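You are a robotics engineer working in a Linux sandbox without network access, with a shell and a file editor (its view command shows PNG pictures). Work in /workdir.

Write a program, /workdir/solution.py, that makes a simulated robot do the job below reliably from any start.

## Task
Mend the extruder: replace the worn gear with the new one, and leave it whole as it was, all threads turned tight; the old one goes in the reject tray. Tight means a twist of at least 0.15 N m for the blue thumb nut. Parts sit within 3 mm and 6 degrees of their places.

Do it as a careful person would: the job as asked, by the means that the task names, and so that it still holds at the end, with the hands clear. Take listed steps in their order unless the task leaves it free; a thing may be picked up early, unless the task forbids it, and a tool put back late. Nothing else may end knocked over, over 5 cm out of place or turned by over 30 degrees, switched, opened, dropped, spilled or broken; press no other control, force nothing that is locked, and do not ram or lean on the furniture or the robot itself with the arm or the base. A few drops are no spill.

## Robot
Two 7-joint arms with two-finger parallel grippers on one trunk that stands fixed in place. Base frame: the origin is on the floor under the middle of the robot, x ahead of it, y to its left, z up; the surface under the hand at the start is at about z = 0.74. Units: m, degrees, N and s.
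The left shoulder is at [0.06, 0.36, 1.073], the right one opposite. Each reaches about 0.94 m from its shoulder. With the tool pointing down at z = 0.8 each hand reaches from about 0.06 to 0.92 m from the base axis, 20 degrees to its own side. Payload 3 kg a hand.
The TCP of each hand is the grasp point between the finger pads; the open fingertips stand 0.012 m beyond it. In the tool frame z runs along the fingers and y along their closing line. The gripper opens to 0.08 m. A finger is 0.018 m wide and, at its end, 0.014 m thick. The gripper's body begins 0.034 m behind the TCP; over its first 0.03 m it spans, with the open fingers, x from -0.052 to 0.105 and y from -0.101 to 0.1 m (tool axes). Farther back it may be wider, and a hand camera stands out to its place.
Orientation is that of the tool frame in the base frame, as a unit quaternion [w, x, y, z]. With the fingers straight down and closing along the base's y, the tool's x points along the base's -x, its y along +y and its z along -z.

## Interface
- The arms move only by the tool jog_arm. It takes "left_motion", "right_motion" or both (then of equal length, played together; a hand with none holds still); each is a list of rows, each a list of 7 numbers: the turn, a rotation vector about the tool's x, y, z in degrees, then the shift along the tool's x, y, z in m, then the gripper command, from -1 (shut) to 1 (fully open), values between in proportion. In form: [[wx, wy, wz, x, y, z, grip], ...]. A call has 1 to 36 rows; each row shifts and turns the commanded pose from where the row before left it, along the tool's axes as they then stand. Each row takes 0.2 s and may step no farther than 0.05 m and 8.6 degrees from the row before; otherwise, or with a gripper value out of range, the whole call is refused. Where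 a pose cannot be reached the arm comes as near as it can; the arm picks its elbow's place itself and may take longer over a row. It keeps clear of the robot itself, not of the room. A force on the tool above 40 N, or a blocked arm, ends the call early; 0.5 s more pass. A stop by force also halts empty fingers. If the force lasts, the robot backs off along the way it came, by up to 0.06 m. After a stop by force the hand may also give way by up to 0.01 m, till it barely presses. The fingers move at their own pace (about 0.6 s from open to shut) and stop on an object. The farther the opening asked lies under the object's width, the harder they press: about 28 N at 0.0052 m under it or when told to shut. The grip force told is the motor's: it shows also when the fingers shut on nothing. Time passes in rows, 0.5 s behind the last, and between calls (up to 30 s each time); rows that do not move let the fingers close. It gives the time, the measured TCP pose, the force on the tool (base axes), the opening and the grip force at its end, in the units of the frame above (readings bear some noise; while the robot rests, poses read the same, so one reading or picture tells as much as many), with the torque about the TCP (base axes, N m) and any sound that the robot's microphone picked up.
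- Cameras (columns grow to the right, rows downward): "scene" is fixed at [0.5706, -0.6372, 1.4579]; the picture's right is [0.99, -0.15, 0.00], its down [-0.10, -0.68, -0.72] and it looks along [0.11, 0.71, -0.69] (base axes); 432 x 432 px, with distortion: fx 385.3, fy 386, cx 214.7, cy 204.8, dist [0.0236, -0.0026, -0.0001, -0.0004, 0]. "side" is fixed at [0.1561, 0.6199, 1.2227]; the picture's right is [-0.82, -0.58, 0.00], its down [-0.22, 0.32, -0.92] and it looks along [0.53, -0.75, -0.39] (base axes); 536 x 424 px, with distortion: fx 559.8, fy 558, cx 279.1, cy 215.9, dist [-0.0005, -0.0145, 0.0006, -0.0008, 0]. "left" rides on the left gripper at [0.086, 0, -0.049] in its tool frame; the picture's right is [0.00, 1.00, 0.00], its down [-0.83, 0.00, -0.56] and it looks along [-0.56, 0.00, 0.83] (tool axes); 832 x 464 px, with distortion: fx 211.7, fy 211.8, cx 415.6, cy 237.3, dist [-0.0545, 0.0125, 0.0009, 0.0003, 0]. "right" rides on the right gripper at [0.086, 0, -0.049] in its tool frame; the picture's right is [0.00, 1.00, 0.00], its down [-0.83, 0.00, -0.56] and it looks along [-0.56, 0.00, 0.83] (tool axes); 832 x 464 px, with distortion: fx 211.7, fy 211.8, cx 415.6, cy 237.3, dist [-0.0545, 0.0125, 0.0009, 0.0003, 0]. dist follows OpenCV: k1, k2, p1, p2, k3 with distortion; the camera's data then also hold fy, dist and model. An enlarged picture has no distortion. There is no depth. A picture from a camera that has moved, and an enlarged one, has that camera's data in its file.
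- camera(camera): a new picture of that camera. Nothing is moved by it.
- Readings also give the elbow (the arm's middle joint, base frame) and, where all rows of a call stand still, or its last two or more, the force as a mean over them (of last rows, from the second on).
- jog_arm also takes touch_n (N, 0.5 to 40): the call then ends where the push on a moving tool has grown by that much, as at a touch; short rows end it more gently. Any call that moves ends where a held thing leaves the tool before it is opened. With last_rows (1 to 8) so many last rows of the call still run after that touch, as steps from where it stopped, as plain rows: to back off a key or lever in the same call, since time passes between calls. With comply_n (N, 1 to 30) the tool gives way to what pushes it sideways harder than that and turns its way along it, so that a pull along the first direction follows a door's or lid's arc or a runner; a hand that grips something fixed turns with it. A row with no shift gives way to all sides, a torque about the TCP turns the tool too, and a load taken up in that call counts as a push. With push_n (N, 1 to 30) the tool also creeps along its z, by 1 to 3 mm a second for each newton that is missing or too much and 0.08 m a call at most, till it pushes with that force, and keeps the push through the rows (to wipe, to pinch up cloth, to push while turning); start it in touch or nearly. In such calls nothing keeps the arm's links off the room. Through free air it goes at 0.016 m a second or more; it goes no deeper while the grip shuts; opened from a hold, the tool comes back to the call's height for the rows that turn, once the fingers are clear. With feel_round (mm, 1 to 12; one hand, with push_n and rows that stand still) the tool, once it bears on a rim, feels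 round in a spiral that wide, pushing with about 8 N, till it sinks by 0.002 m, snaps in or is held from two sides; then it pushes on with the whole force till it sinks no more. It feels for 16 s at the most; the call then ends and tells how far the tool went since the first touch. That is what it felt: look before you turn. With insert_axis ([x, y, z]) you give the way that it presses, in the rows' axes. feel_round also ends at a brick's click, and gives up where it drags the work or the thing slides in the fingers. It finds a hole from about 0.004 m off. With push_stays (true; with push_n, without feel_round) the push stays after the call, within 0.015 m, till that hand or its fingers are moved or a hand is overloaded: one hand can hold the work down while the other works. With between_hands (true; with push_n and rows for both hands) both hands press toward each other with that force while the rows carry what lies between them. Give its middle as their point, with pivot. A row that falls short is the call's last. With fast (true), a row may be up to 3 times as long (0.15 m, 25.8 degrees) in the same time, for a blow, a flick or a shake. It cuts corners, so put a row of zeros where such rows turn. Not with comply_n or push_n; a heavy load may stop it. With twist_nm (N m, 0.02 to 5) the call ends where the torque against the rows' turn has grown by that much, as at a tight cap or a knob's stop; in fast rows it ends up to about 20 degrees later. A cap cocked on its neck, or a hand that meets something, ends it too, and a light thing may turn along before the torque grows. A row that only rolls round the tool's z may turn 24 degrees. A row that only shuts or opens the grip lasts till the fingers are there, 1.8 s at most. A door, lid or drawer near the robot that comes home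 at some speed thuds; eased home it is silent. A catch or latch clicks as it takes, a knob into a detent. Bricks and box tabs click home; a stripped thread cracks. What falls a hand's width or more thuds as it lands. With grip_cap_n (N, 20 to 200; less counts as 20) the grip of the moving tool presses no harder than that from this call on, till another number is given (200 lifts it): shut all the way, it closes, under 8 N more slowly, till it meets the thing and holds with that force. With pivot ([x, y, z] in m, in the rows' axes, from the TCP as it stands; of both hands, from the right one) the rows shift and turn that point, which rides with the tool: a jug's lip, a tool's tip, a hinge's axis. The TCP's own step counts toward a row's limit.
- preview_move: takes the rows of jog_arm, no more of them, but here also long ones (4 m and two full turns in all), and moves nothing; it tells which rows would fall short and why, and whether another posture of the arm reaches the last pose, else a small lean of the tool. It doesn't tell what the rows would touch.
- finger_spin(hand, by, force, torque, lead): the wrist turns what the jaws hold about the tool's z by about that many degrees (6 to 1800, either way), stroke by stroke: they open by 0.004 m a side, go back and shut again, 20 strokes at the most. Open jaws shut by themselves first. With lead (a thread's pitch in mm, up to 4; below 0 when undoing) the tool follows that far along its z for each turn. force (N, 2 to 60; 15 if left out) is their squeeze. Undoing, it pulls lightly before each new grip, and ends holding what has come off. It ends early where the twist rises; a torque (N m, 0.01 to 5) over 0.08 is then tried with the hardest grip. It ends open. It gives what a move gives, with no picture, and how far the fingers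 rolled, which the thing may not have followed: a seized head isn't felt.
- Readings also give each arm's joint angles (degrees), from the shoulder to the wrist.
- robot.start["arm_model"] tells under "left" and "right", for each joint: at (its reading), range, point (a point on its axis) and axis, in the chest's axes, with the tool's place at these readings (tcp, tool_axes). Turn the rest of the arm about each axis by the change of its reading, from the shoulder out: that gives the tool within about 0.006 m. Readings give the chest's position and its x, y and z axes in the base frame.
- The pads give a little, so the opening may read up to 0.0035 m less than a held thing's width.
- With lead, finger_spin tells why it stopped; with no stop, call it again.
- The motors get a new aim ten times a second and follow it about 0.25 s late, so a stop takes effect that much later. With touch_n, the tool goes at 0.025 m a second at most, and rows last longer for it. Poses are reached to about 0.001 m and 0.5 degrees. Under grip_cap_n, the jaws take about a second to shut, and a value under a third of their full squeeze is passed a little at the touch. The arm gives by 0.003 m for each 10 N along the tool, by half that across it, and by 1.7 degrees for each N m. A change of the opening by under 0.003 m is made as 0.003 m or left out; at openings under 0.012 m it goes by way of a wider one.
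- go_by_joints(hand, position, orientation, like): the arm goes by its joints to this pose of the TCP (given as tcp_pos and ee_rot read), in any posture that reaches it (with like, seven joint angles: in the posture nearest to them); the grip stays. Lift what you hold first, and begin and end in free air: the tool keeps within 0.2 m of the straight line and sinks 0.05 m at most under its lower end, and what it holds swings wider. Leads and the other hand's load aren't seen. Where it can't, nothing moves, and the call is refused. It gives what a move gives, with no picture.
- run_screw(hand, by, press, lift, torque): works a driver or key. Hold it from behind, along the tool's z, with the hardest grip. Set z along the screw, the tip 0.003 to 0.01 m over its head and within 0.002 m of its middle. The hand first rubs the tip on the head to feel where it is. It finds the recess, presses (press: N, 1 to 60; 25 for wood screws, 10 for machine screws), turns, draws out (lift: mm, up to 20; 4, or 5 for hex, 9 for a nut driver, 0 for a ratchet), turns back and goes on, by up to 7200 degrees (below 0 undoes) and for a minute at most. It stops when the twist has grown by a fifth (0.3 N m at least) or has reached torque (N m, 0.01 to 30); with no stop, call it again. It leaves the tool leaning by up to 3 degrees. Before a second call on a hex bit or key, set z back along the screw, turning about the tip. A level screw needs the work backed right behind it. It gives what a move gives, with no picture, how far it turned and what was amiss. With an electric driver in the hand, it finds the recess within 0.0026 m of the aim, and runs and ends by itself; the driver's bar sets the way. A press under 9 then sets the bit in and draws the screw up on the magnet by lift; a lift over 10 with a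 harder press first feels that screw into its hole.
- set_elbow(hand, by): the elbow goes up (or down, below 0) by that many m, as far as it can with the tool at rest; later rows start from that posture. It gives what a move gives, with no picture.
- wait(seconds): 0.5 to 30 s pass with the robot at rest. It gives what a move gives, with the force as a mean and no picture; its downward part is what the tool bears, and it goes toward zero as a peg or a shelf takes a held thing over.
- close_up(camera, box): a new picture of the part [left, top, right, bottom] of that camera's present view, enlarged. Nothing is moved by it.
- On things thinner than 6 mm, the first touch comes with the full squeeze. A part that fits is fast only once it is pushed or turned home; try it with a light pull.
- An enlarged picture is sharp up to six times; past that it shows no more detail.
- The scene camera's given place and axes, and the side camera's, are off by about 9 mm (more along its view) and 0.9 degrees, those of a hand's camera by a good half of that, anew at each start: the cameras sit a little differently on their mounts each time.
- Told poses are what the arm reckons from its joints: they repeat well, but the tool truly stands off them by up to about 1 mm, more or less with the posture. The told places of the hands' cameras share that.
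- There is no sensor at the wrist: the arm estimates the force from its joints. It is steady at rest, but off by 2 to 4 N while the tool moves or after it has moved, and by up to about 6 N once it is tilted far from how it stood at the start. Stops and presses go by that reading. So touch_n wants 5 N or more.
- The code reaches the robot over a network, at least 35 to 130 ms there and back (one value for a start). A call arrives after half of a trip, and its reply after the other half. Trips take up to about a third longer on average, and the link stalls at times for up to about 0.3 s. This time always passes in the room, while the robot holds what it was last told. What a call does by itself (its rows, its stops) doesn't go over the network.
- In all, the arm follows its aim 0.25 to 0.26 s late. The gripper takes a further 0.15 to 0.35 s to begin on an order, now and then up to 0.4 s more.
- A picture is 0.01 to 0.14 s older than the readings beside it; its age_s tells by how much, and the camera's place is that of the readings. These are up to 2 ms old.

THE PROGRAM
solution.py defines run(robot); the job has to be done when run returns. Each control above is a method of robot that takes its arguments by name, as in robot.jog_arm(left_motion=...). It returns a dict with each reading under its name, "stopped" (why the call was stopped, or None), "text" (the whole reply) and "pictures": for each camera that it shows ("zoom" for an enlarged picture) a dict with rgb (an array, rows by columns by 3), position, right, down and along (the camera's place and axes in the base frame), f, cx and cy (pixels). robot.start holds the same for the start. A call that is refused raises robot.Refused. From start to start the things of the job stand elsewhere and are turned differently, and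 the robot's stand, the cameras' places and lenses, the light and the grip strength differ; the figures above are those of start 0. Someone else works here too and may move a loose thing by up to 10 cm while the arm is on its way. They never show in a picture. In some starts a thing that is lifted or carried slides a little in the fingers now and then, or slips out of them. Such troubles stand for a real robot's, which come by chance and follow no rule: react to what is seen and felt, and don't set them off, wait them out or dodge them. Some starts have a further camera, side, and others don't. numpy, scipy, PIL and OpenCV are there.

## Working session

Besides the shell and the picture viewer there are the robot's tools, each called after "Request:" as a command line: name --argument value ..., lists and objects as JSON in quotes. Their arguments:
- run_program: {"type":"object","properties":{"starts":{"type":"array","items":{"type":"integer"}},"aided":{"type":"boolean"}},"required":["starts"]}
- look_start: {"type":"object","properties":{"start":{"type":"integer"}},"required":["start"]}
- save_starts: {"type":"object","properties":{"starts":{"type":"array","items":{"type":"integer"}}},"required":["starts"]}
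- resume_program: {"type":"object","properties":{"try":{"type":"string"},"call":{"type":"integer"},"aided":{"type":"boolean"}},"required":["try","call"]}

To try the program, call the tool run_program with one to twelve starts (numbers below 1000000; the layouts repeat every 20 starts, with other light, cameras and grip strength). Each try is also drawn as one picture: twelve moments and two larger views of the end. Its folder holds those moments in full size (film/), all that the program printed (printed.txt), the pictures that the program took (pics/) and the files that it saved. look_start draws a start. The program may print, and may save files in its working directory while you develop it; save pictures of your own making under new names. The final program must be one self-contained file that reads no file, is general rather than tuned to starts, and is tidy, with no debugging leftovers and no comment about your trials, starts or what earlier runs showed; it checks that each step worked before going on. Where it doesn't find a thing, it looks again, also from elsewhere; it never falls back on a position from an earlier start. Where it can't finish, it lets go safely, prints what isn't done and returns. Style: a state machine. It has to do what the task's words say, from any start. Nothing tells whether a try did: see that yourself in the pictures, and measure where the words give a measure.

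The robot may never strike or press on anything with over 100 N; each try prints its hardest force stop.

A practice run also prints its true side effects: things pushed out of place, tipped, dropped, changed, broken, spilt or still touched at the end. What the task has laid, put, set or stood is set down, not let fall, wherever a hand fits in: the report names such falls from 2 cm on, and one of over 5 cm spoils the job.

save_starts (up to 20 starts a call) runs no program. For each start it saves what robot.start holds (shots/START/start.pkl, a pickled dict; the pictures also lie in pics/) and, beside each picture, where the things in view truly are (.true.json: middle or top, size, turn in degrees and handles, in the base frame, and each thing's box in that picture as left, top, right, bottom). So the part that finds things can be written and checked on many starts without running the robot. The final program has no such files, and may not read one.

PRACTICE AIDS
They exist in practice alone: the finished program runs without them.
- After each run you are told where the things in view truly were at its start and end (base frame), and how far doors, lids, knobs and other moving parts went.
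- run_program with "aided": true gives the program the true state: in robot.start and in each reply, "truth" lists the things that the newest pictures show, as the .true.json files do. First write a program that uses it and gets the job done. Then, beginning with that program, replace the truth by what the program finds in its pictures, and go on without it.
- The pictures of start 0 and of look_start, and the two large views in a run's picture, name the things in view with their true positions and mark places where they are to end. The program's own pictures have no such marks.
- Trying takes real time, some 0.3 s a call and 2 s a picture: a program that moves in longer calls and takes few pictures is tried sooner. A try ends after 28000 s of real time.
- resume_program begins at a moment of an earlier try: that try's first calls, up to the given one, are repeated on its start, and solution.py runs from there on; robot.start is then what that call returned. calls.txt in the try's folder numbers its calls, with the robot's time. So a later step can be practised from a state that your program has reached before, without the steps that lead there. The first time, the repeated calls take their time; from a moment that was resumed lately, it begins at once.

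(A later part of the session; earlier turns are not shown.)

```bash
cd /workdir && ls && wc -l src/*.py | tail -20 && cat build.sh && cat src/1_geom.py
```

```text
__pycache__
bel.py
build.sh
bundle.py
dev.py
ds.py
e1.py
e2.py
ed.py
ev.sh
ex1.py
ex2.py
ex3.py
geom_old.py
k1.py
lg.sh
lib0.py
mkresume.py
mont.py
my
p1.py
p2.py
p3.py
pics
pmodel.py
rp.py
runs
s10.py
shots
sl.py
sm.py
smoke.py
solution.py
solution_019.py
src
src_015
src_018
src_021
src_025
start0
t1.py
t2.py
t3.py
t4.py
t5.py
tl.py
tl2.py
tr.py
u1.py
u2.py
u3.py
u4.py
u5.py
u6.py
u7.py
u8.py
u9.py
v1.py
v10.py
v11.py
v12.py
v2.py
v3.py
v4.py
v5.py
v6.py
v7.py
v8.py
v9.py
w1.py
w2.py
w3.py
w4.py
w5.py
w6.py
   484 src/1_geom.py
   224 src/2_hand.py
   360 src/3_bench.py
   802 src/4_job.py
   139 src/9_debug.py
   265 src/geom.py
    31 src/x_drop.py
    48 src/x_drop2.py
    36 src/x_drop3.py
    32 src/x_drop4.py
    30 src/x_probe.py
    18 src/x_resume.py
     6 src/x_stop.py
  2475 total
#!/bin/bash
cd /workdir
if [ "$1" = final ]; then cat src/[1-4]_*.py > solution.py; else cat src/[1-4]_*.py src/9_debug.py $2 > solution.py; fi
python3 -m py_compile solution.py && wc -l solution.py
"""Replace the worn gear of an extruder and leave the extruder whole.

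The hand cameras are calibrated on the fingers and the extruder. Things are found by laying the outlines of
simple solid models on the edges in the pictures. A state machine moves one part at a time and checks each move.
"""
from contextlib import suppress
from enum import Enum, auto
from functools import lru_cache
from itertools import product

import cv2
import numpy as np
from scipy.spatial.transform import Rotation

MM = 1e-3
TABLE = 0.74  # about the height of the table top


# ---------------------------------------------------------------- poses

def unit(v):
    return v / np.maximum(np.linalg.norm(v, axis=-1, keepdims=True), 1e-12)


def pose(shift=(0, 0, 0), turn=(0, 0, 0)):
    """A 4 x 4 transform from a shift and a rotation vector in degrees."""
    m = np.eye(4)
    m[:3, :3] = cv2.Rodrigues(np.radians(np.asarray(turn, float)))[0]
    m[:3, 3] = shift
    return m


def upright(position, yaw):
    return pose(position, (0, 0, yaw))


def raised(m, height):
    return pose((0, 0, height)) @ m


def backed(m, distance):
    """The pose moved along its own z."""
    return m @ pose((0, 0, distance))


def nudged(m, x):
    """The pose shifted by x[:3] and turned by x[3:], in its own axes."""
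    return m @ pose(x[:3], x[3:])


def turned(m, turn):
    """The pose turned where it is, by a rotation vector in the base's axes."""
    return nudged(m, (0, 0, 0, *(np.asarray(turn) @ m[:3, :3])))


def apply(m, points):
    return np.asarray(points) @ m[:3, :3].T + m[:3, 3]


def inverse(m):
    out = np.eye(4)
    out[:3, :3] = m[:3, :3].T
    out[:3, 3] = -m[:3, 3] @ m[:3, :3]
    return out


def turn_of(m):
    return Rotation.from_matrix(m[:3, :3]).as_rotvec(degrees=True)


def heading(m):
    return np.degrees(np.arctan2(m[1, 0] - m[0, 1], m[0, 0] + m[1, 1]))


def azimuth(v):
    return np.degrees(np.arctan2(v[1], v[0]))


def tilt(m):
    return np.degrees(np.arccos(np.clip(m[2, 2], -1, 1)))


def pitch_of(m):
    """The part of the tilt that is about the y axis."""
    return np.degrees(np.arctan2(m[0, 2], m[2, 2]))


def leaned(m, angle):
    return m @ pose(turn=(0, angle, 0))


def canted(m, angle):
    return m @ pose(turn=(angle, 0, 0))


def cant_of(m):
    """The part of the tilt that is about the x axis."""
    return np.degrees(np.arcsin(np.clip(-m[1, 2], -1, 1)))


def apart(a, b):
    return np.linalg.norm(a[:3, 3] - b[:3, 3])


def is_near(a, b, distance, degrees):
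    return apart(a, b) < distance and np.linalg.norm(turn_of(inverse(a) @ b)) < degrees


def wrap(angle, about=0, period=360):
    """The equivalent of the angle that is nearest to another."""
    return about + (angle - about + period / 2) % period - period / 2


def steps(limit, pitch):
    count = int(limit / pitch + 1e-6)
    return np.arange(-count, count + 1) * pitch


def grid(xs, ys, zs=(0,)):
    return np.stack(np.meshgrid(xs, ys, zs, indexing='ij'), -1).reshape(-1, 3).astype(float)


def square(limit, pitch):
    """Level shifts of up to a limit, pitch apart."""
    return grid(steps(limit, pitch), steps(limit, pitch))


# ---------------------------------------------------------------- solids

# A tint is a mix of R, G and B that is higher on a solid than beside it.
RED, BLUE, YELLOW = (1, -0.5, -0.5), (-0.9, -0.1, 1), (0.7, 0.3, -1)
LIGHT, DARK, ANY = (0.4, 0.4, 0.4), (-0.4, -0.4, -0.4), (0, 0, 0)
STEEL = (1.02, 1, 0.96)  # its R, G and B, in proportion
BULK = (ANY, 0)  # the look of a solid that hides and obstructs but is not looked for


class Solid:
    """A convex solid, given as a stack of polygons (mm), with points spread along its edges."""

    def __init__(self, rings, tint=ANY, weight=1.0):
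        rings = np.asarray(rings, float) * MM
        ahead = np.roll(rings, -1, axis=1)
        along = ahead - rings
        sides = unit(np.cross(along[:-1] + along[1:], np.diff(rings, axis=0)))
        caps = unit(np.cross(along[[0, -1], 0], along[[0, -1], 1])) * [[-1], [1]]
        faces = np.concatenate([[caps[0] + 0 * rings[0]], sides, [caps[1] + 0 * rings[0]]])
        start, end, one, two = (np.concatenate([a.reshape(-1, 3), b.reshape(-1, 3)]) for a, b in (
            (rings, rings[:-1]), (ahead, rings[1:]), (faces[:-1], sides), (faces[1:], np.roll(sides, 1, axis=1))))
        counts = np.maximum(1, np.round(np.linalg.norm(end - start, axis=1) / (1.7 * MM))).astype(int)
        edge = np.repeat(np.arange(len(counts)), counts)
        share = (np.arange(len(edge)) - np.searchsorted(edge, edge) + 0.5) / counts[edge]
        points = start[edge] + share[:, None] * (end - start)[edge]
        self.corners = rings.reshape(-1, 3)
        self.skin = np.concatenate([self.corners, points[::3]])
        self.points, edge = (points, edge) if weight else (points[:0], edge[:0])
        self.tangents, self.one, self.two = unit(end - start)[edge], one[edge], two[edge]
        self.tints = np.tile(np.array(tint, float), (len(edge), 1))
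        self.weights = np.full(len(edge), weight, float)
        self.marks = np.full(len(edge), np.ptp(rings[..., 2]) < 0.1 * MM)
        normals = np.concatenate([caps, sides.reshape(-1, 3)])
        self.planes = np.column_stack([normals, -(normals @ self.corners.T).max(axis=1)])


def rectangle(x, y, z):
    """x and y are ranges; a single number stands for plus and minus that."""
    (x0, x1), (y0, y1) = ((-v, v) if np.isscalar(v) else sorted(v) for v in (x, y))
    return [(x0, y0, z), (x1, y0, z), (x1, y1, z), (x0, y1, z)]


def box(x, y, z, *look):
    return Solid([rectangle(x, y, level) for level in z], *look)


def lathe(profile, *look, x=0, facets=24):
    """A round solid from its (radius, height) pairs."""
    angles = np.arange(facets) * 2 * np.pi / facets
    circle = np.column_stack([np.cos(angles), np.sin(angles), 0 * angles]) * (1 + (np.pi / facets) ** 2 / 2)
    return Solid([circle * radius + [x, 0, height] for radius, height in profile], *look)


def disc(radius, height, *look, **layout):
    """A round mark, or the mouth of a hole, on a top or bottom face."""
    return lathe([(radius, height - 0.01), (radius, height + 0.01)], *look, **layout)


class Shape:
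    """A rigid thing made of convex solids."""

    def __init__(self, *solids):
        self.solids = solids
        for name in ('points', 'tangents', 'one', 'two', 'tints', 'weights', 'marks', 'corners', 'skin', 'planes'):
            setattr(self, name, np.concatenate([getattr(s, name) for s in solids]))
        self.first_planes = np.cumsum([0] + [len(s.planes) for s in solids[:-1]])

    def hides(self, points, eye, margin):
        """Which of the points lie behind or in the shape, grown by margin, as seen from the eye."""
        near = self.planes[:, :3] @ points.T + self.planes[:, 3:] - margin
        far = (self.planes[:, :3] @ eye + self.planes[:, 3] - margin)[:, None]
        crossing = near / np.where(near == far, 1e-12, near - far)
        enter = np.maximum.reduceat(np.where(near > 0, np.where(far > 0, 2, crossing), 0), self.first_planes)
        leave = np.minimum.reduceat(np.where(far > 0, crossing, 1), self.first_planes)
        return (enter < leave).any(axis=0)

    def distance(self, points):
        """About how far each point is from the shape; below 0 inside."""
        heights = self.planes[:, :3] @ points.T + self.planes[:, 3:]
        return np.maximum.reduceat(heights, self.first_planes).min(axis=0)

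    def bottom(self, at):
        """The height of the lowest point of the shape at a pose."""
        return apply(at, self.corners)[:, 2].min()


def gap(one, one_at, two, two_at):
    """About the distance between two placed shapes; below 0 where they overlap."""
    between = inverse(one_at) @ two_at
    return min(one.distance(apply(between, two.skin)).min(), two.distance(apply(inverse(between), one.skin)).min())


# ---------------------------------------------------------------- the things' shapes (mm)

# The origin of the extruder, the tray and the board is at the level of the board's top; x is their long axis.
STUD = 46
EXTRUDER = Shape(
    box(69.8, 44.8, (0, 8.7), DARK, 0.5), box(21, 21, (8.7, 49), *BULK), box(57.6, 22.9, (49, 54), RED),
    lathe([(3.75, 54), (3.75, 101.9), (2.55, 103.1)], ANY, 2, facets=16),
    *[lathe([(7, 54), (7, 78)], *BULK, x=x, facets=12) for x in (STUD, -STUD)],
    *[lathe([(2.95, 78), (2.95, 90.6), (1.95, 91.6)], x=x, facets=12) for x in (STUD, -STUD)])
PLATE_TOP, COVER_TOP = 54 * MM, 86 * MM
TRAY_FLOOR, BOARD_THICKNESS = 4 * MM, 8 * MM
TRAY = Shape(box(47.5, 38.3, (0, TRAY_FLOOR / MM), *BULK),
             *[box((s * 45.5, s * 49.6), 39.9, (0, 24.3), ANY) for s in (1, -1)],
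             *[box(49.6, (s * 36, s * 39.9), (0, 24.3), ANY) for s in (1, -1)])
TRAY_OUTLINE = Shape(Solid([rectangle(47.5, 38.3, 1.3), rectangle(49.6, 39.9, 24.3)], RED))
BOARD = Shape(box(370, 145, (-BOARD_THICKNESS / MM, 0), *BULK))
BOARD_OUTLINE = Shape(box(370, 145, (-1, 0), BLUE))

# The origin of a part is its middle.
NEW_GEAR = Shape(lathe([(8.3, -7.85), (9.5, -6.6), (9.5, -1.5)], YELLOW),
                 lathe([(9, -1.5), (9, 7.25), (8.4, 7.85)], YELLOW), *[disc(4.1, z, ANY, 0.5) for z in (7.85, -7.85)])
WORN_GEAR = Shape(lathe([(9.5, -7.5), (9.5, -0.6)], BLUE), lathe([(9, -0.6), (9, 7.6), (8.5, 8.3)]),
                  *[disc(5, z, DARK, 0.5) for z in (8.3, -7.5)])
BEARING = Shape(lathe([(10.4, -3.5), (10.8, -3.1), (10.8, 3.35), (10.4, 3.75)]),
                disc(9.2, 3.75, DARK), disc(6.2, 3.77, LIGHT), disc(9.2, -3.5, DARK), disc(6.2, -3.52, LIGHT))
COVER = Shape(box(57.9, 17.85, (-4, 3.8)),
              *[disc(r, z, x=x, facets=16) for r, x in ((4.7, 0), (3.6, STUD), (3.6, -STUD)) for z in (3.8, -4)])
NUT = Shape(lathe([(7.2, -7), (11.8, -4), (11.8, 6), (9.7, 7.2)], BLUE, 0.5), disc(5.9, 7.2, YELLOW, 2),
            disc(7.2, -7, LIGHT), disc(3.3, -7.02, DARK))
WHEEL = Shape(lathe([(8.2, -7), (14.9, -4.8), (14.4, 5.9), (13.4, 7)], YELLOW), disc(4.3, -7, DARK, 2))
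UPSIDE_DOWN = pose(turn=(0, 180, 0))

# A hand's frame is the tool's, turned so that z points up from the TCP and the camera is towards -x.
TOOL = np.diag([-1.0, 1.0, -1.0, 1.0])
PADS = (-12 * MM, 6 * MM)  # where the pads begin and end along z


def finger_bulk(opening):
    half = opening / 2 / MM
    return [solid for s in (1, -1) for solid in (
        box(9, (s * half, s * (half + 14.4)), (-12.1, 6), *BULK),
        Solid([rectangle(9, (s * (half + 8), s * (half + 16)), 6),
               rectangle(9, (s * (half + 24), s * (half + 36)), 34)], *BULK))]


@lru_cache(maxsize=None)
def hand_bulk(opening):
    """The room that the fingers, the palm, the box beside it, the camera and the wrist take up."""
    return Shape(*finger_bulk(opening), Solid([rectangle(21, 101, 34), rectangle(33, 104, 110)], *BULK),
                 box((20, 52), 25, (44, 92), *BULK),
                 Solid([rectangle((x, -20), 23, z) for x, z in ((-95, 46), (-106, 56), (-106, 110))], *BULK),
                 lathe([(80, 110), (145, 200), (145, 270)], *BULK, facets=12))


@lru_cache(maxsize=None)
def hand_outline(opening):
    """What the camera sees of its own hand: the dark pads, the fingers behind them and the palm."""
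    half = opening / 2 / MM
    pads = [solid for s in (1, -1) for solid in (
        box(8.57, (s * (half + 1), s * (half + 9.39)), (-9.25, 6.09), DARK),
        box(9.07, (s * (half - 0.3), s * (half + 2.5)), (-9.75, 6.59), *BULK),
        box(8.47, (s * (half + 9.39), s * (half + 14)), (-9.25, 6.09), *BULK))]
    return Shape(*pads, *finger_bulk(opening)[1::2], box(32, 101, (34, 90), *BULK))


# ---------------------------------------------------------------- finding outlines in pictures

class View:
    """An undistorted picture, and the hand that took it as it then stood."""

    def __init__(self, picture, hand):
        self.rgb = np.asarray(picture['rgb'], np.float32)
        self.f, self.centre = picture['f'], np.array([picture['cx'], picture['cy']])
        self.size = np.array(self.rgb.shape[1::-1])
        self.hand, self.hand_pose, self.fingers = hand, hand.pose, hand_outline(round(hand.opening, 4))
        self.softened = {}

    @property
    def camera(self):
        return self.hand_pose @ self.hand.mount

    def pixels(self, points):
        """Where points, given in the camera's frame, fall in the picture."""
        return self.f * points[..., :2] / np.maximum(points[..., 2:], 1e-3) + self.centre

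    def shows(self, pixels):
        return ((pixels > 3) & (pixels < self.size - 4)).all(axis=-1)

    def in_sight(self, points, blockers):
        """Which points lie in the picture and behind none of the placed shapes, all in the camera's frame."""
        seen = self.shows(self.pixels(points)) & (points[:, 2] > 0.02)
        for shape, where in blockers:
            back = inverse(where)
            seen[seen] = ~shape.hides(apply(back, points[seen]), back[:3, 3], 0.5 * MM)
        return seen

    def soft(self, width):
        if width not in self.softened:
            self.softened[width] = cv2.GaussianBlur(self.rgb, (0, 0), width)
        return self.softened[width]

    def ripple(self, at, radius, height):
        """How much the brightness varies from tooth to gap on the near side of a ring round a part."""
        eye = apply(inverse(at), self.camera[:3, 3])
        angles = np.radians(azimuth(eye) + steps(60, 1.5))
        ring = np.column_stack([radius * np.cos(angles), radius * np.sin(angles), height + 0 * angles])
        colours = sample(self.soft(0.75), self.pixels(apply(inverse(self.camera) @ at, ring))[None])[0]
        levels = np.log(colours.sum(axis=1) + 30)
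        return np.median(abs(levels[10:] - 2 * levels[5:-5] + levels[:-10]))

    def saturation(self, shape, at, others):
        """How far from the grey of steel the picture mostly is inside a placed shape, where nothing hides that."""
        _, _, seen, blockers = self.arrange(shape, at, others)
        points = apply(seen, 0.75 * shape.points)
        colours = sample(self.soft(1.0), self.pixels(points)[None])[0][self.in_sight(points, blockers)] / STEEL
        return np.median(np.ptp(colours, axis=1) / (colours.max(axis=1) + 30)) if len(colours) else 0

    def arrange(self, shape, at, others, camera=None):
        """A placed shape and the placed shapes that may hide it, in the camera's frame."""
        back = inverse(self.camera if camera is None else camera)
        blockers = list(others) + ([] if shape is self.fingers else [(self.fingers, self.hand_pose)])
        return self, shape, back @ at, [(other, back @ where) for other, where in blockers]


def sample(image, pixels):
    return cv2.remap(image, pixels.astype(np.float32), None, cv2.INTER_LINEAR, borderMode=cv2.BORDER_REPLICATE)


def outline(view, shape, seen, blockers):
    """The points of a shape's outline that the view shows, their outward normals in the picture, and their weights.

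    The weights add up to 1, or to less where much of the outline is out of sight.
    """
    eye = inverse(seen)[:3, 3]
    rays = eye - shape.points
    edge_on = shape.marks & (abs(unit(rays)[:, 2]) < 0.3)
    index = np.flatnonzero(((rays * shape.one).sum(1) * (rays * shape.two).sum(1) < 0) & ~edge_on)
    index = index[~shape.hides(shape.points[index], eye, -0.05 * MM)]
    whole = shape.weights[index].sum()
    index = index[view.in_sight(apply(seen, shape.points[index]), blockers)]
    normals = np.cross(shape.tangents[index], rays[index])
    normals *= np.sign((normals * (shape.one + shape.two)[index]).sum(1))[:, None]
    weights = shape.weights[index]
    return index, unit((normals @ seen[:3, :3].T)[:, :2]), weights / max(weights.sum(), 0.5 * whole, 1)


def falloff(change, tints, leniency=0.0):
    """How much each tint falls in a change of colour; without a tint, how large the change is."""
    size = 0.6 * np.linalg.norm(change, axis=-1)
    tinted = np.maximum(-np.einsum('nkc,nc->nk', change, tints), leniency * size)
    return np.where(tints.any(axis=1)[:, None], tinted, size)


class Match:
    """The edges in a picture that lie within reach (m) of a shape's outline."""

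    def __init__(self, view, shape, seen, blockers, reach):
        index, self.normals, self.shares = outline(view, shape, seen, blockers)
        self.view, self.points, self.weights = view, shape.points[index], shape.weights[index]
        placed = apply(seen, self.points)
        pixels, self.scale = view.pixels(placed), placed[:, 2] / view.f
        self.edges, self.clarity = pixels, 0 * self.weights
        if len(index) == 0:
            return
        span = np.maximum(reach / self.scale, 2.0)[:, None]
        offsets = steps(span.max() + 4, 1)
        line = pixels[:, None] + offsets[:, None] * self.normals[:, None]
        along = self.normals[:, None, ::-1] * [1.3, -1.3]
        colours = sum(sample(view.rgb, line + k * along) for k in (-1, 0, 1)) / 3
        slopes = cv2.filter2D(colours, -1, np.array([[-1, -3, -4, 0, 4, 3, 1]]) / 26)
        fall = falloff(slopes, shape.tints[index], 0.2)
        peaks = (fall >= np.roll(fall, 1, 1)) & (fall > np.roll(fall, -1, 1)) & (abs(offsets) <= span + 0.5)
        contrast = fall / (colours.mean(axis=2) + 30)
        merit = np.sqrt(np.clip(contrast, 0, 0.1)) * peaks * np.exp(-(offsets / span) ** 2)
        rows, best = np.arange(len(index)), merit.argmax(axis=1).clip(1, len(offsets) - 2)
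        before, top, after = (fall[rows, best + k] for k in (-1, 0, 1))
        fraction = np.clip((after - before) / np.maximum(2 * (2 * top - before - after), 1e-6), -1, 1)
        self.edges = pixels + (offsets[best] + fraction)[:, None] * self.normals
        self.clarity = np.clip((contrast[rows, best] - 0.006) / 0.02, 0, 1) * (merit[rows, best] > 0)

    def misses(self, seen):
        """How far (m) the edges lie outside the outline at this pose."""
        return ((self.edges - self.view.pixels(apply(seen, self.points))) * self.normals).sum(1) * self.scale

    def support(self, seen):
        """The share of the outline that lies on an edge."""
        close = abs(self.misses(seen)) < 0.5 * MM + 0.7 * self.scale
        return self.shares @ (self.clarity * close)


def adjust(layout, spread, reach):
    """Find the parameters that lay outlines on the edges within reach of them.

    layout(x) lists arranged shapes; spread tells about how far each parameter may stray from 0.
    Gives the parameters and the support of each outline.
    """
    spread = np.asarray(spread, float)
    free = np.flatnonzero(spread)
    x = np.zeros(len(spread))

    def misses(values):
        return np.concatenate([m.misses(item[2]) for m, item in zip(matches, layout(values))])

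    for span in (reach, 0.7 * reach, 0.5 * reach, 1 * MM, 0.7 * MM):
        matches = [Match(*item, span) for item in layout(x)]
        miss = misses(x)
        slopes = np.column_stack([(misses(x + 1e-4 * np.diag(spread)[i]) - miss) / 1e-4 for i in free])
        trust = np.concatenate([m.weights * m.clarity / (0.6 * MM + m.scale) ** 2 for m in matches])
        blur = np.concatenate([0.15 * MM + 0.3 * m.scale for m in matches])
        step = np.zeros(len(free))
        for slack in span * np.array([1, 0.5, 0.3, 0.3]):
            weighted = slopes.T * trust / (1 + ((miss + slopes @ step) / (blur + slack)) ** 2) ** 2
            step = -np.linalg.solve(weighted @ slopes + np.eye(len(free)), weighted @ miss + x[free] / spread[free])
        x[free] += step * spread[free]
    return x, [m.support(item[2]) for m, item in zip(matches, layout(x))]


def refine(views, shape, at, others, spread, reach=2.5 * MM, frame=np.eye(4)):
    """The pose near a given one that fits the views best, and its mean support.

    spread is that of the shifts along the frame's axes and of the turns about them.
    """
    arranged = [view.arrange(shape, at, others) for view in views]
    own_axes = np.kron(np.eye(2), at[:3, :3].T @ frame[:3, :3])
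    x, supports = adjust(lambda x: [(v, s, nudged(seen, own_axes @ x), b) for v, s, seen, b in arranged], spread, reach)
    return nudged(at, own_axes @ x), np.mean(supports)


def scores(view, shape, seen, blockers, shifts, pitch):
    """How well an outline fits when moved by each of the shifts (camera's axes), which lie pitch apart."""
    index, normals, shares = outline(view, shape, seen, blockers)
    if len(index) == 0:
        return np.zeros(len(shifts))
    stride = 1 + len(index) // 100
    index, normals, shares = index[::stride], normals[::stride], shares[::stride] * stride
    points = apply(seen, shape.points[index])
    width = max(0.75, round(2 * pitch * view.f / points[:, 2].mean()) / 4)
    soft, pixels = view.soft(width), view.pixels(points[:, None] + shifts)
    across = normals[:, None] * width
    along = across[..., ::-1] * [1, -1]
    inner, outer = sample(soft, pixels - across), sample(soft, pixels + across)
    askew = 0.3 * np.linalg.norm(sample(soft, pixels + along) - sample(soft, pixels - along), axis=-1)
    contrast = (falloff(outer - inner, shape.tints[index]) - askew) / ((inner + outer).mean(axis=2) / 2 + 30)
    return shares @ (np.clip(contrast / 0.12, 0, 1) * view.shows(pixels))


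def search(view, members, starts, shifts, pitch, others=()):
    """For each start, the best of the shifts (base axes); as (score, pose), best first.

    members is a shape, or lists shapes with their poses in a common frame.
    """
    members = [(members, np.eye(4))] if isinstance(members, Shape) else members
    found, moves = [], shifts @ view.camera[:3, :3]
    for start in starts:
        placed = [(shape, start @ local) for shape, local in members]
        total = np.mean([scores(*view.arrange(*item, [p for p in placed if p is not item] + list(others)), moves, pitch)
                         for item in placed], axis=0)
        found.append((total.max(), pose(shifts[total.argmax()]) @ start))
    return sorted(found, key=lambda item: -item[0])


def search_around(view, shape, starts, radius, pitch):
    """The same over a wide level area, tile by tile."""
    tiles = [pose(centre) @ start for centre in square(radius + 0.029, 0.06) for start in starts]
    return search(view, shape, tiles, square(0.03, pitch), pitch)
```

```bash
cd /workdir && cat src/2_hand.py
```

```text
# ---------------------------------------------------------------- hands

class Mishap(Exception):
    """A step went wrong in a way that another attempt may mend."""


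class OutOfReach(Mishap):
    """The arm does not get to a pose."""


class GiveUp(Exception):
    """The job can't be finished."""


def split(m):
    """A hand's pose as its yaw and its lean, a rotation vector in the axes that the yaw leaves."""
    yaw = heading(m)
    return yaw, turn_of(pose(turn=(0, 0, -yaw)) @ m)


def is_by_faces(local):
    """Whether fingers close on the end faces of a part that has this pose in the hand."""
    return abs(cant_of(local)) > 45


class Hand:
    """One arm with its gripper and camera."""

    TRAVEL, CARRY, CAREFUL, CREEP = 0.04, 0.025, 0.005, 0.002  # m for each row of 0.2 s
    WIDE_OPEN = 0.08
    GIVE = 0.3 * MM  # how far the arm yields to each newton along the tool
    LENGTH, REACH = 0.207, 0.77  # from the wrist to the TCP, and from the shoulder to the wrist of an outstretched arm

    def __init__(self, robot, side, turns):
        self.robot, self.side = robot, side
        self.outward = 1 if side == 'left' else -1  # the sign of y on its side of the robot
        self.home_yaw, self.middle_yaw = -90 * self.outward, -65 * self.outward  # where it works; mid-range
        self.turns = turns  # the turns from the home yaw at which it looks at things from different sides
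        self.reading = robot.start
        self.asked = self.WIDE_OPEN
        self.load = None
        self.calibrated = False
        self.easy_posture = self.read('joint angles')
        self.shoulder = np.add(robot.start['chest position'], robot.start['arm_model'][side]['point'][0])
        picture = robot.start['pictures'][side]
        camera = np.eye(4)
        camera[:3] = np.column_stack([picture[key] for key in ('right', 'down', 'along', 'position')])
        camera[:3, :3] = Rotation.from_matrix(camera[:3, :3]).as_matrix()
        self.mount = inverse(self.pose) @ camera
        self.lens = np.array([[picture['f'], 0, picture['cx']], [0, picture['f'], picture['cy']], [0, 0, 1]])
        self.distortion = np.array(picture.get('dist', [0] * 5), float)
        self.picture_size = np.array(np.shape(picture['rgb'])[1::-1])

    def read(self, name):
        return np.array(self.reading[f'{self.side}_{name}'], float)

    @property
    def pose(self):
        m = pose(self.read('tcp_pos'))
        m[:3, :3] = Rotation.from_quat(np.roll(self.read('ee_rot'), -1)).as_matrix()
        return m @ TOOL

    @property
    def position(self):
        return self.read('tcp_pos')

    @property
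    def opening(self):
        return float(self.read('opening'))

    @property
    def push(self):
        """The upward force on the hand."""
        return self.read('wrist_force')[2]

    @property
    def twist(self):
        """The torque on the hand about the vertical."""
        return self.read('moment')[2]

    @property
    def contorted(self):
        """Whether the upper arm has rolled so far that the wrist is short of room to turn."""
        return abs(self.read('joint angles')[2]) > 45

    def unwound(self, yaw):
        return wrap(yaw, self.middle_yaw)

    @property
    def yaw(self):
        return self.unwound(heading(self.pose))

    def arm_to(self, at):
        """The line from the shoulder to the wrist, for a pose of the hand."""
        return backed(at, self.LENGTH)[:3, 3] - self.shoulder

    def can_turn_to(self, at):
        return -195 < self.outward * (self.unwound(heading(at)) - azimuth(self.arm_to(at))) < 110

    def is_at(self, target, tolerance, degrees):
        return is_near(self.pose, target, tolerance, degrees)

    def within_reach(self, at):
        """The nearest pose to this one at which the arm is neither stretched nor folded."""
        out = (at[:3, 3] - self.shoulder) * [1, 1, 0]
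        return pose(unit(out) * np.clip(np.linalg.norm(out), 0.34, self.REACH - 0.01) - out) @ at

    def heard(self, sound):
        return any('heard' in line and sound in line for line in self.reading['text'].splitlines())

    def row(self, step=np.eye(4)):
        """The row for a step in the hand's own axes."""
        step = TOOL @ step @ TOOL
        return [float(v) for v in (*turn_of(step), *step[:3, 3], 2 * self.asked / self.WIDE_OPEN - 1)]

    def play(self, rows, **options):
        """Run rows. Tells whether a stop that the options ask for ended them."""
        for first in range(0, len(rows), 36):
            try:
                self.reading = self.robot.jog_arm(**{f'{self.side}_motion': rows[first:first + 36]}, **options)
            except self.robot.Refused as refusal:
                raise Mishap(f'a move was refused: {refusal}')
            stopped = self.reading['stopped']
            if self.load and ('left the tool' in (stopped or '') or self.opening < 0.4 * self.load.height):
                part, self.load = self.load, None
                part.lose()
                raise Mishap(f'the {part.name} slipped from the fingers')
            if stopped and not options:
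                raise Mishap(f'the {self.side} hand was {stopped}')
            if stopped:
                return True
        return False

    def path(self, target, pace):
        start = self.pose
        (yaw0, lean0), (yaw1, lean1) = split(start), split(target)
        a = np.array([*start[:3, 3], self.unwound(yaw0), *lean0])
        b = np.array([*target[:3, 3], self.unwound(yaw1), *lean1])
        count = int(max(apart(start, target) / pace, np.linalg.norm((b - a)[3:]) / 7.5)) + 1
        poses = [upright(v[:3], v[3]) @ pose(turn=v[4:]) for v in np.linspace(a, b, count + 1)]
        return [self.row(inverse(here) @ there) for here, there in zip(poses, poses[1:])]

    def go(self, target, pace=None):
        """Go straight to a pose through free air."""
        pace = pace or (self.CARRY if self.load else self.TRAVEL)
        for slowing in (1, 2, 4):
            self.play(self.path(target, pace / slowing) + [self.row()])
            if self.is_at(target, 6 * MM, 4):
                return
        raise OutOfReach(f'the {self.side} hand does not get to its aim')

    def reach(self, target, tolerance=0.4 * MM, degrees=0.5):
        """Take out what is left of the error after a move."""
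        for _ in range(3):
            if self.is_at(target, tolerance, degrees):
                return
            self.go(target, self.CAREFUL)
        if not self.is_at(target, 2 * MM, 2):
            raise OutOfReach(f'the {self.side} hand does not get to its aim')

    def feel(self, target, force=8, pace=CAREFUL):
        """Go slowly to a pose. Tells whether a touch ended the move before."""
        return self.play(self.path(target, pace), touch_n=force)

    def approach(self, target):
        """Go slowly to a pose that should be free."""
        if self.feel(target, 10):
            raise Mishap(f'the {self.side} hand met something on its way')

    def shift(self, height, pace=CREEP):
        """Move the hand's aim up or down, whatever it bears on."""
        count = int(np.ceil(abs(height) / pace))
        self.play([self.row(pose(self.pose[2, :3] * height / count))] * count)

    def press(self, rows, force, **options):
        """Run rows while the hand keeps pressing down."""
        down = -(self.pose @ TOOL)[2, :3]
        self.play(rows, push_n=force, insert_axis=[float(v) for v in down], **options)

    def straighten(self):
        """Take up an easy posture at the same place, which has to be well up in free air."""
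        try:
            self.reading = self.robot.go_by_joints(hand=self.side, position=self.position.tolist(),
                                                   orientation=[0, 0, 1, 0], like=self.easy_posture.tolist())
        except self.robot.Refused as refusal:
            print(f'The {self.side} arm keeps its posture: {refusal}')

    def grip(self, opening):
        self.asked = min(opening, self.WIDE_OPEN)
        self.play([self.row()])

    def holds(self, part):
        """Whether the opening suits the part: by its sides, by its faces or, if it was canted, in between."""
        cant = abs(cant_of(inverse(self.pose) @ part.pose))
        least, most = part.height if cant > 25 else part.width, part.width if cant < 65 else part.height
        return least - 4 * MM < self.opening < most + 2 * MM

    def close_on(self, part):
        self.grip(0)
        if not self.holds(part):
            raise Mishap(f'the fingers did not close on the {part.name}')

    def rolling(self, angle, climb=0.0, about=(0, 0, 0)):
        """Rows that turn the hand about its z through a point of its own, and raise it meanwhile."""
        count = max(1, int(np.ceil(abs(angle) / 24)))
        step = upright(about, angle / count) @ pose(self.pose[2, :3] * climb / count - about)
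        return [[0.0, 0.0, float(-angle / count)] + self.row(step)[3:]] * count

    def look(self, points=None, margin=0.01):
        """A picture of the whole view, or one enlarged to take in the points (base frame) and a margin."""
        low, high = np.zeros(2), self.picture_size
        if points is not None:
            seen = apply(inverse(self.pose @ self.mount), points)
            seen[:, 2] = np.maximum(seen[:, 2], 0.4 * np.linalg.norm(seen, axis=1))
            pixels = cv2.projectPoints(seen, np.zeros(3), np.zeros(3), self.lens, self.distortion)[0][:, 0]
            border = margin * self.lens[0, 0] / seen[:, 2].mean()
            low, high = np.clip([pixels.min(0) - border, pixels.max(0) + border], 0, self.picture_size)
            half = np.maximum((high - low) / 2, self.picture_size / 12)
            middle = np.clip((low + high) / 2, half, self.picture_size - half)
            low, high = middle - half, middle + half
        reply = self.robot.close_up(camera=self.side, box=[int(round(v)) for v in (*low, *high)])
        return View(reply['pictures']['zoom'], self)
```

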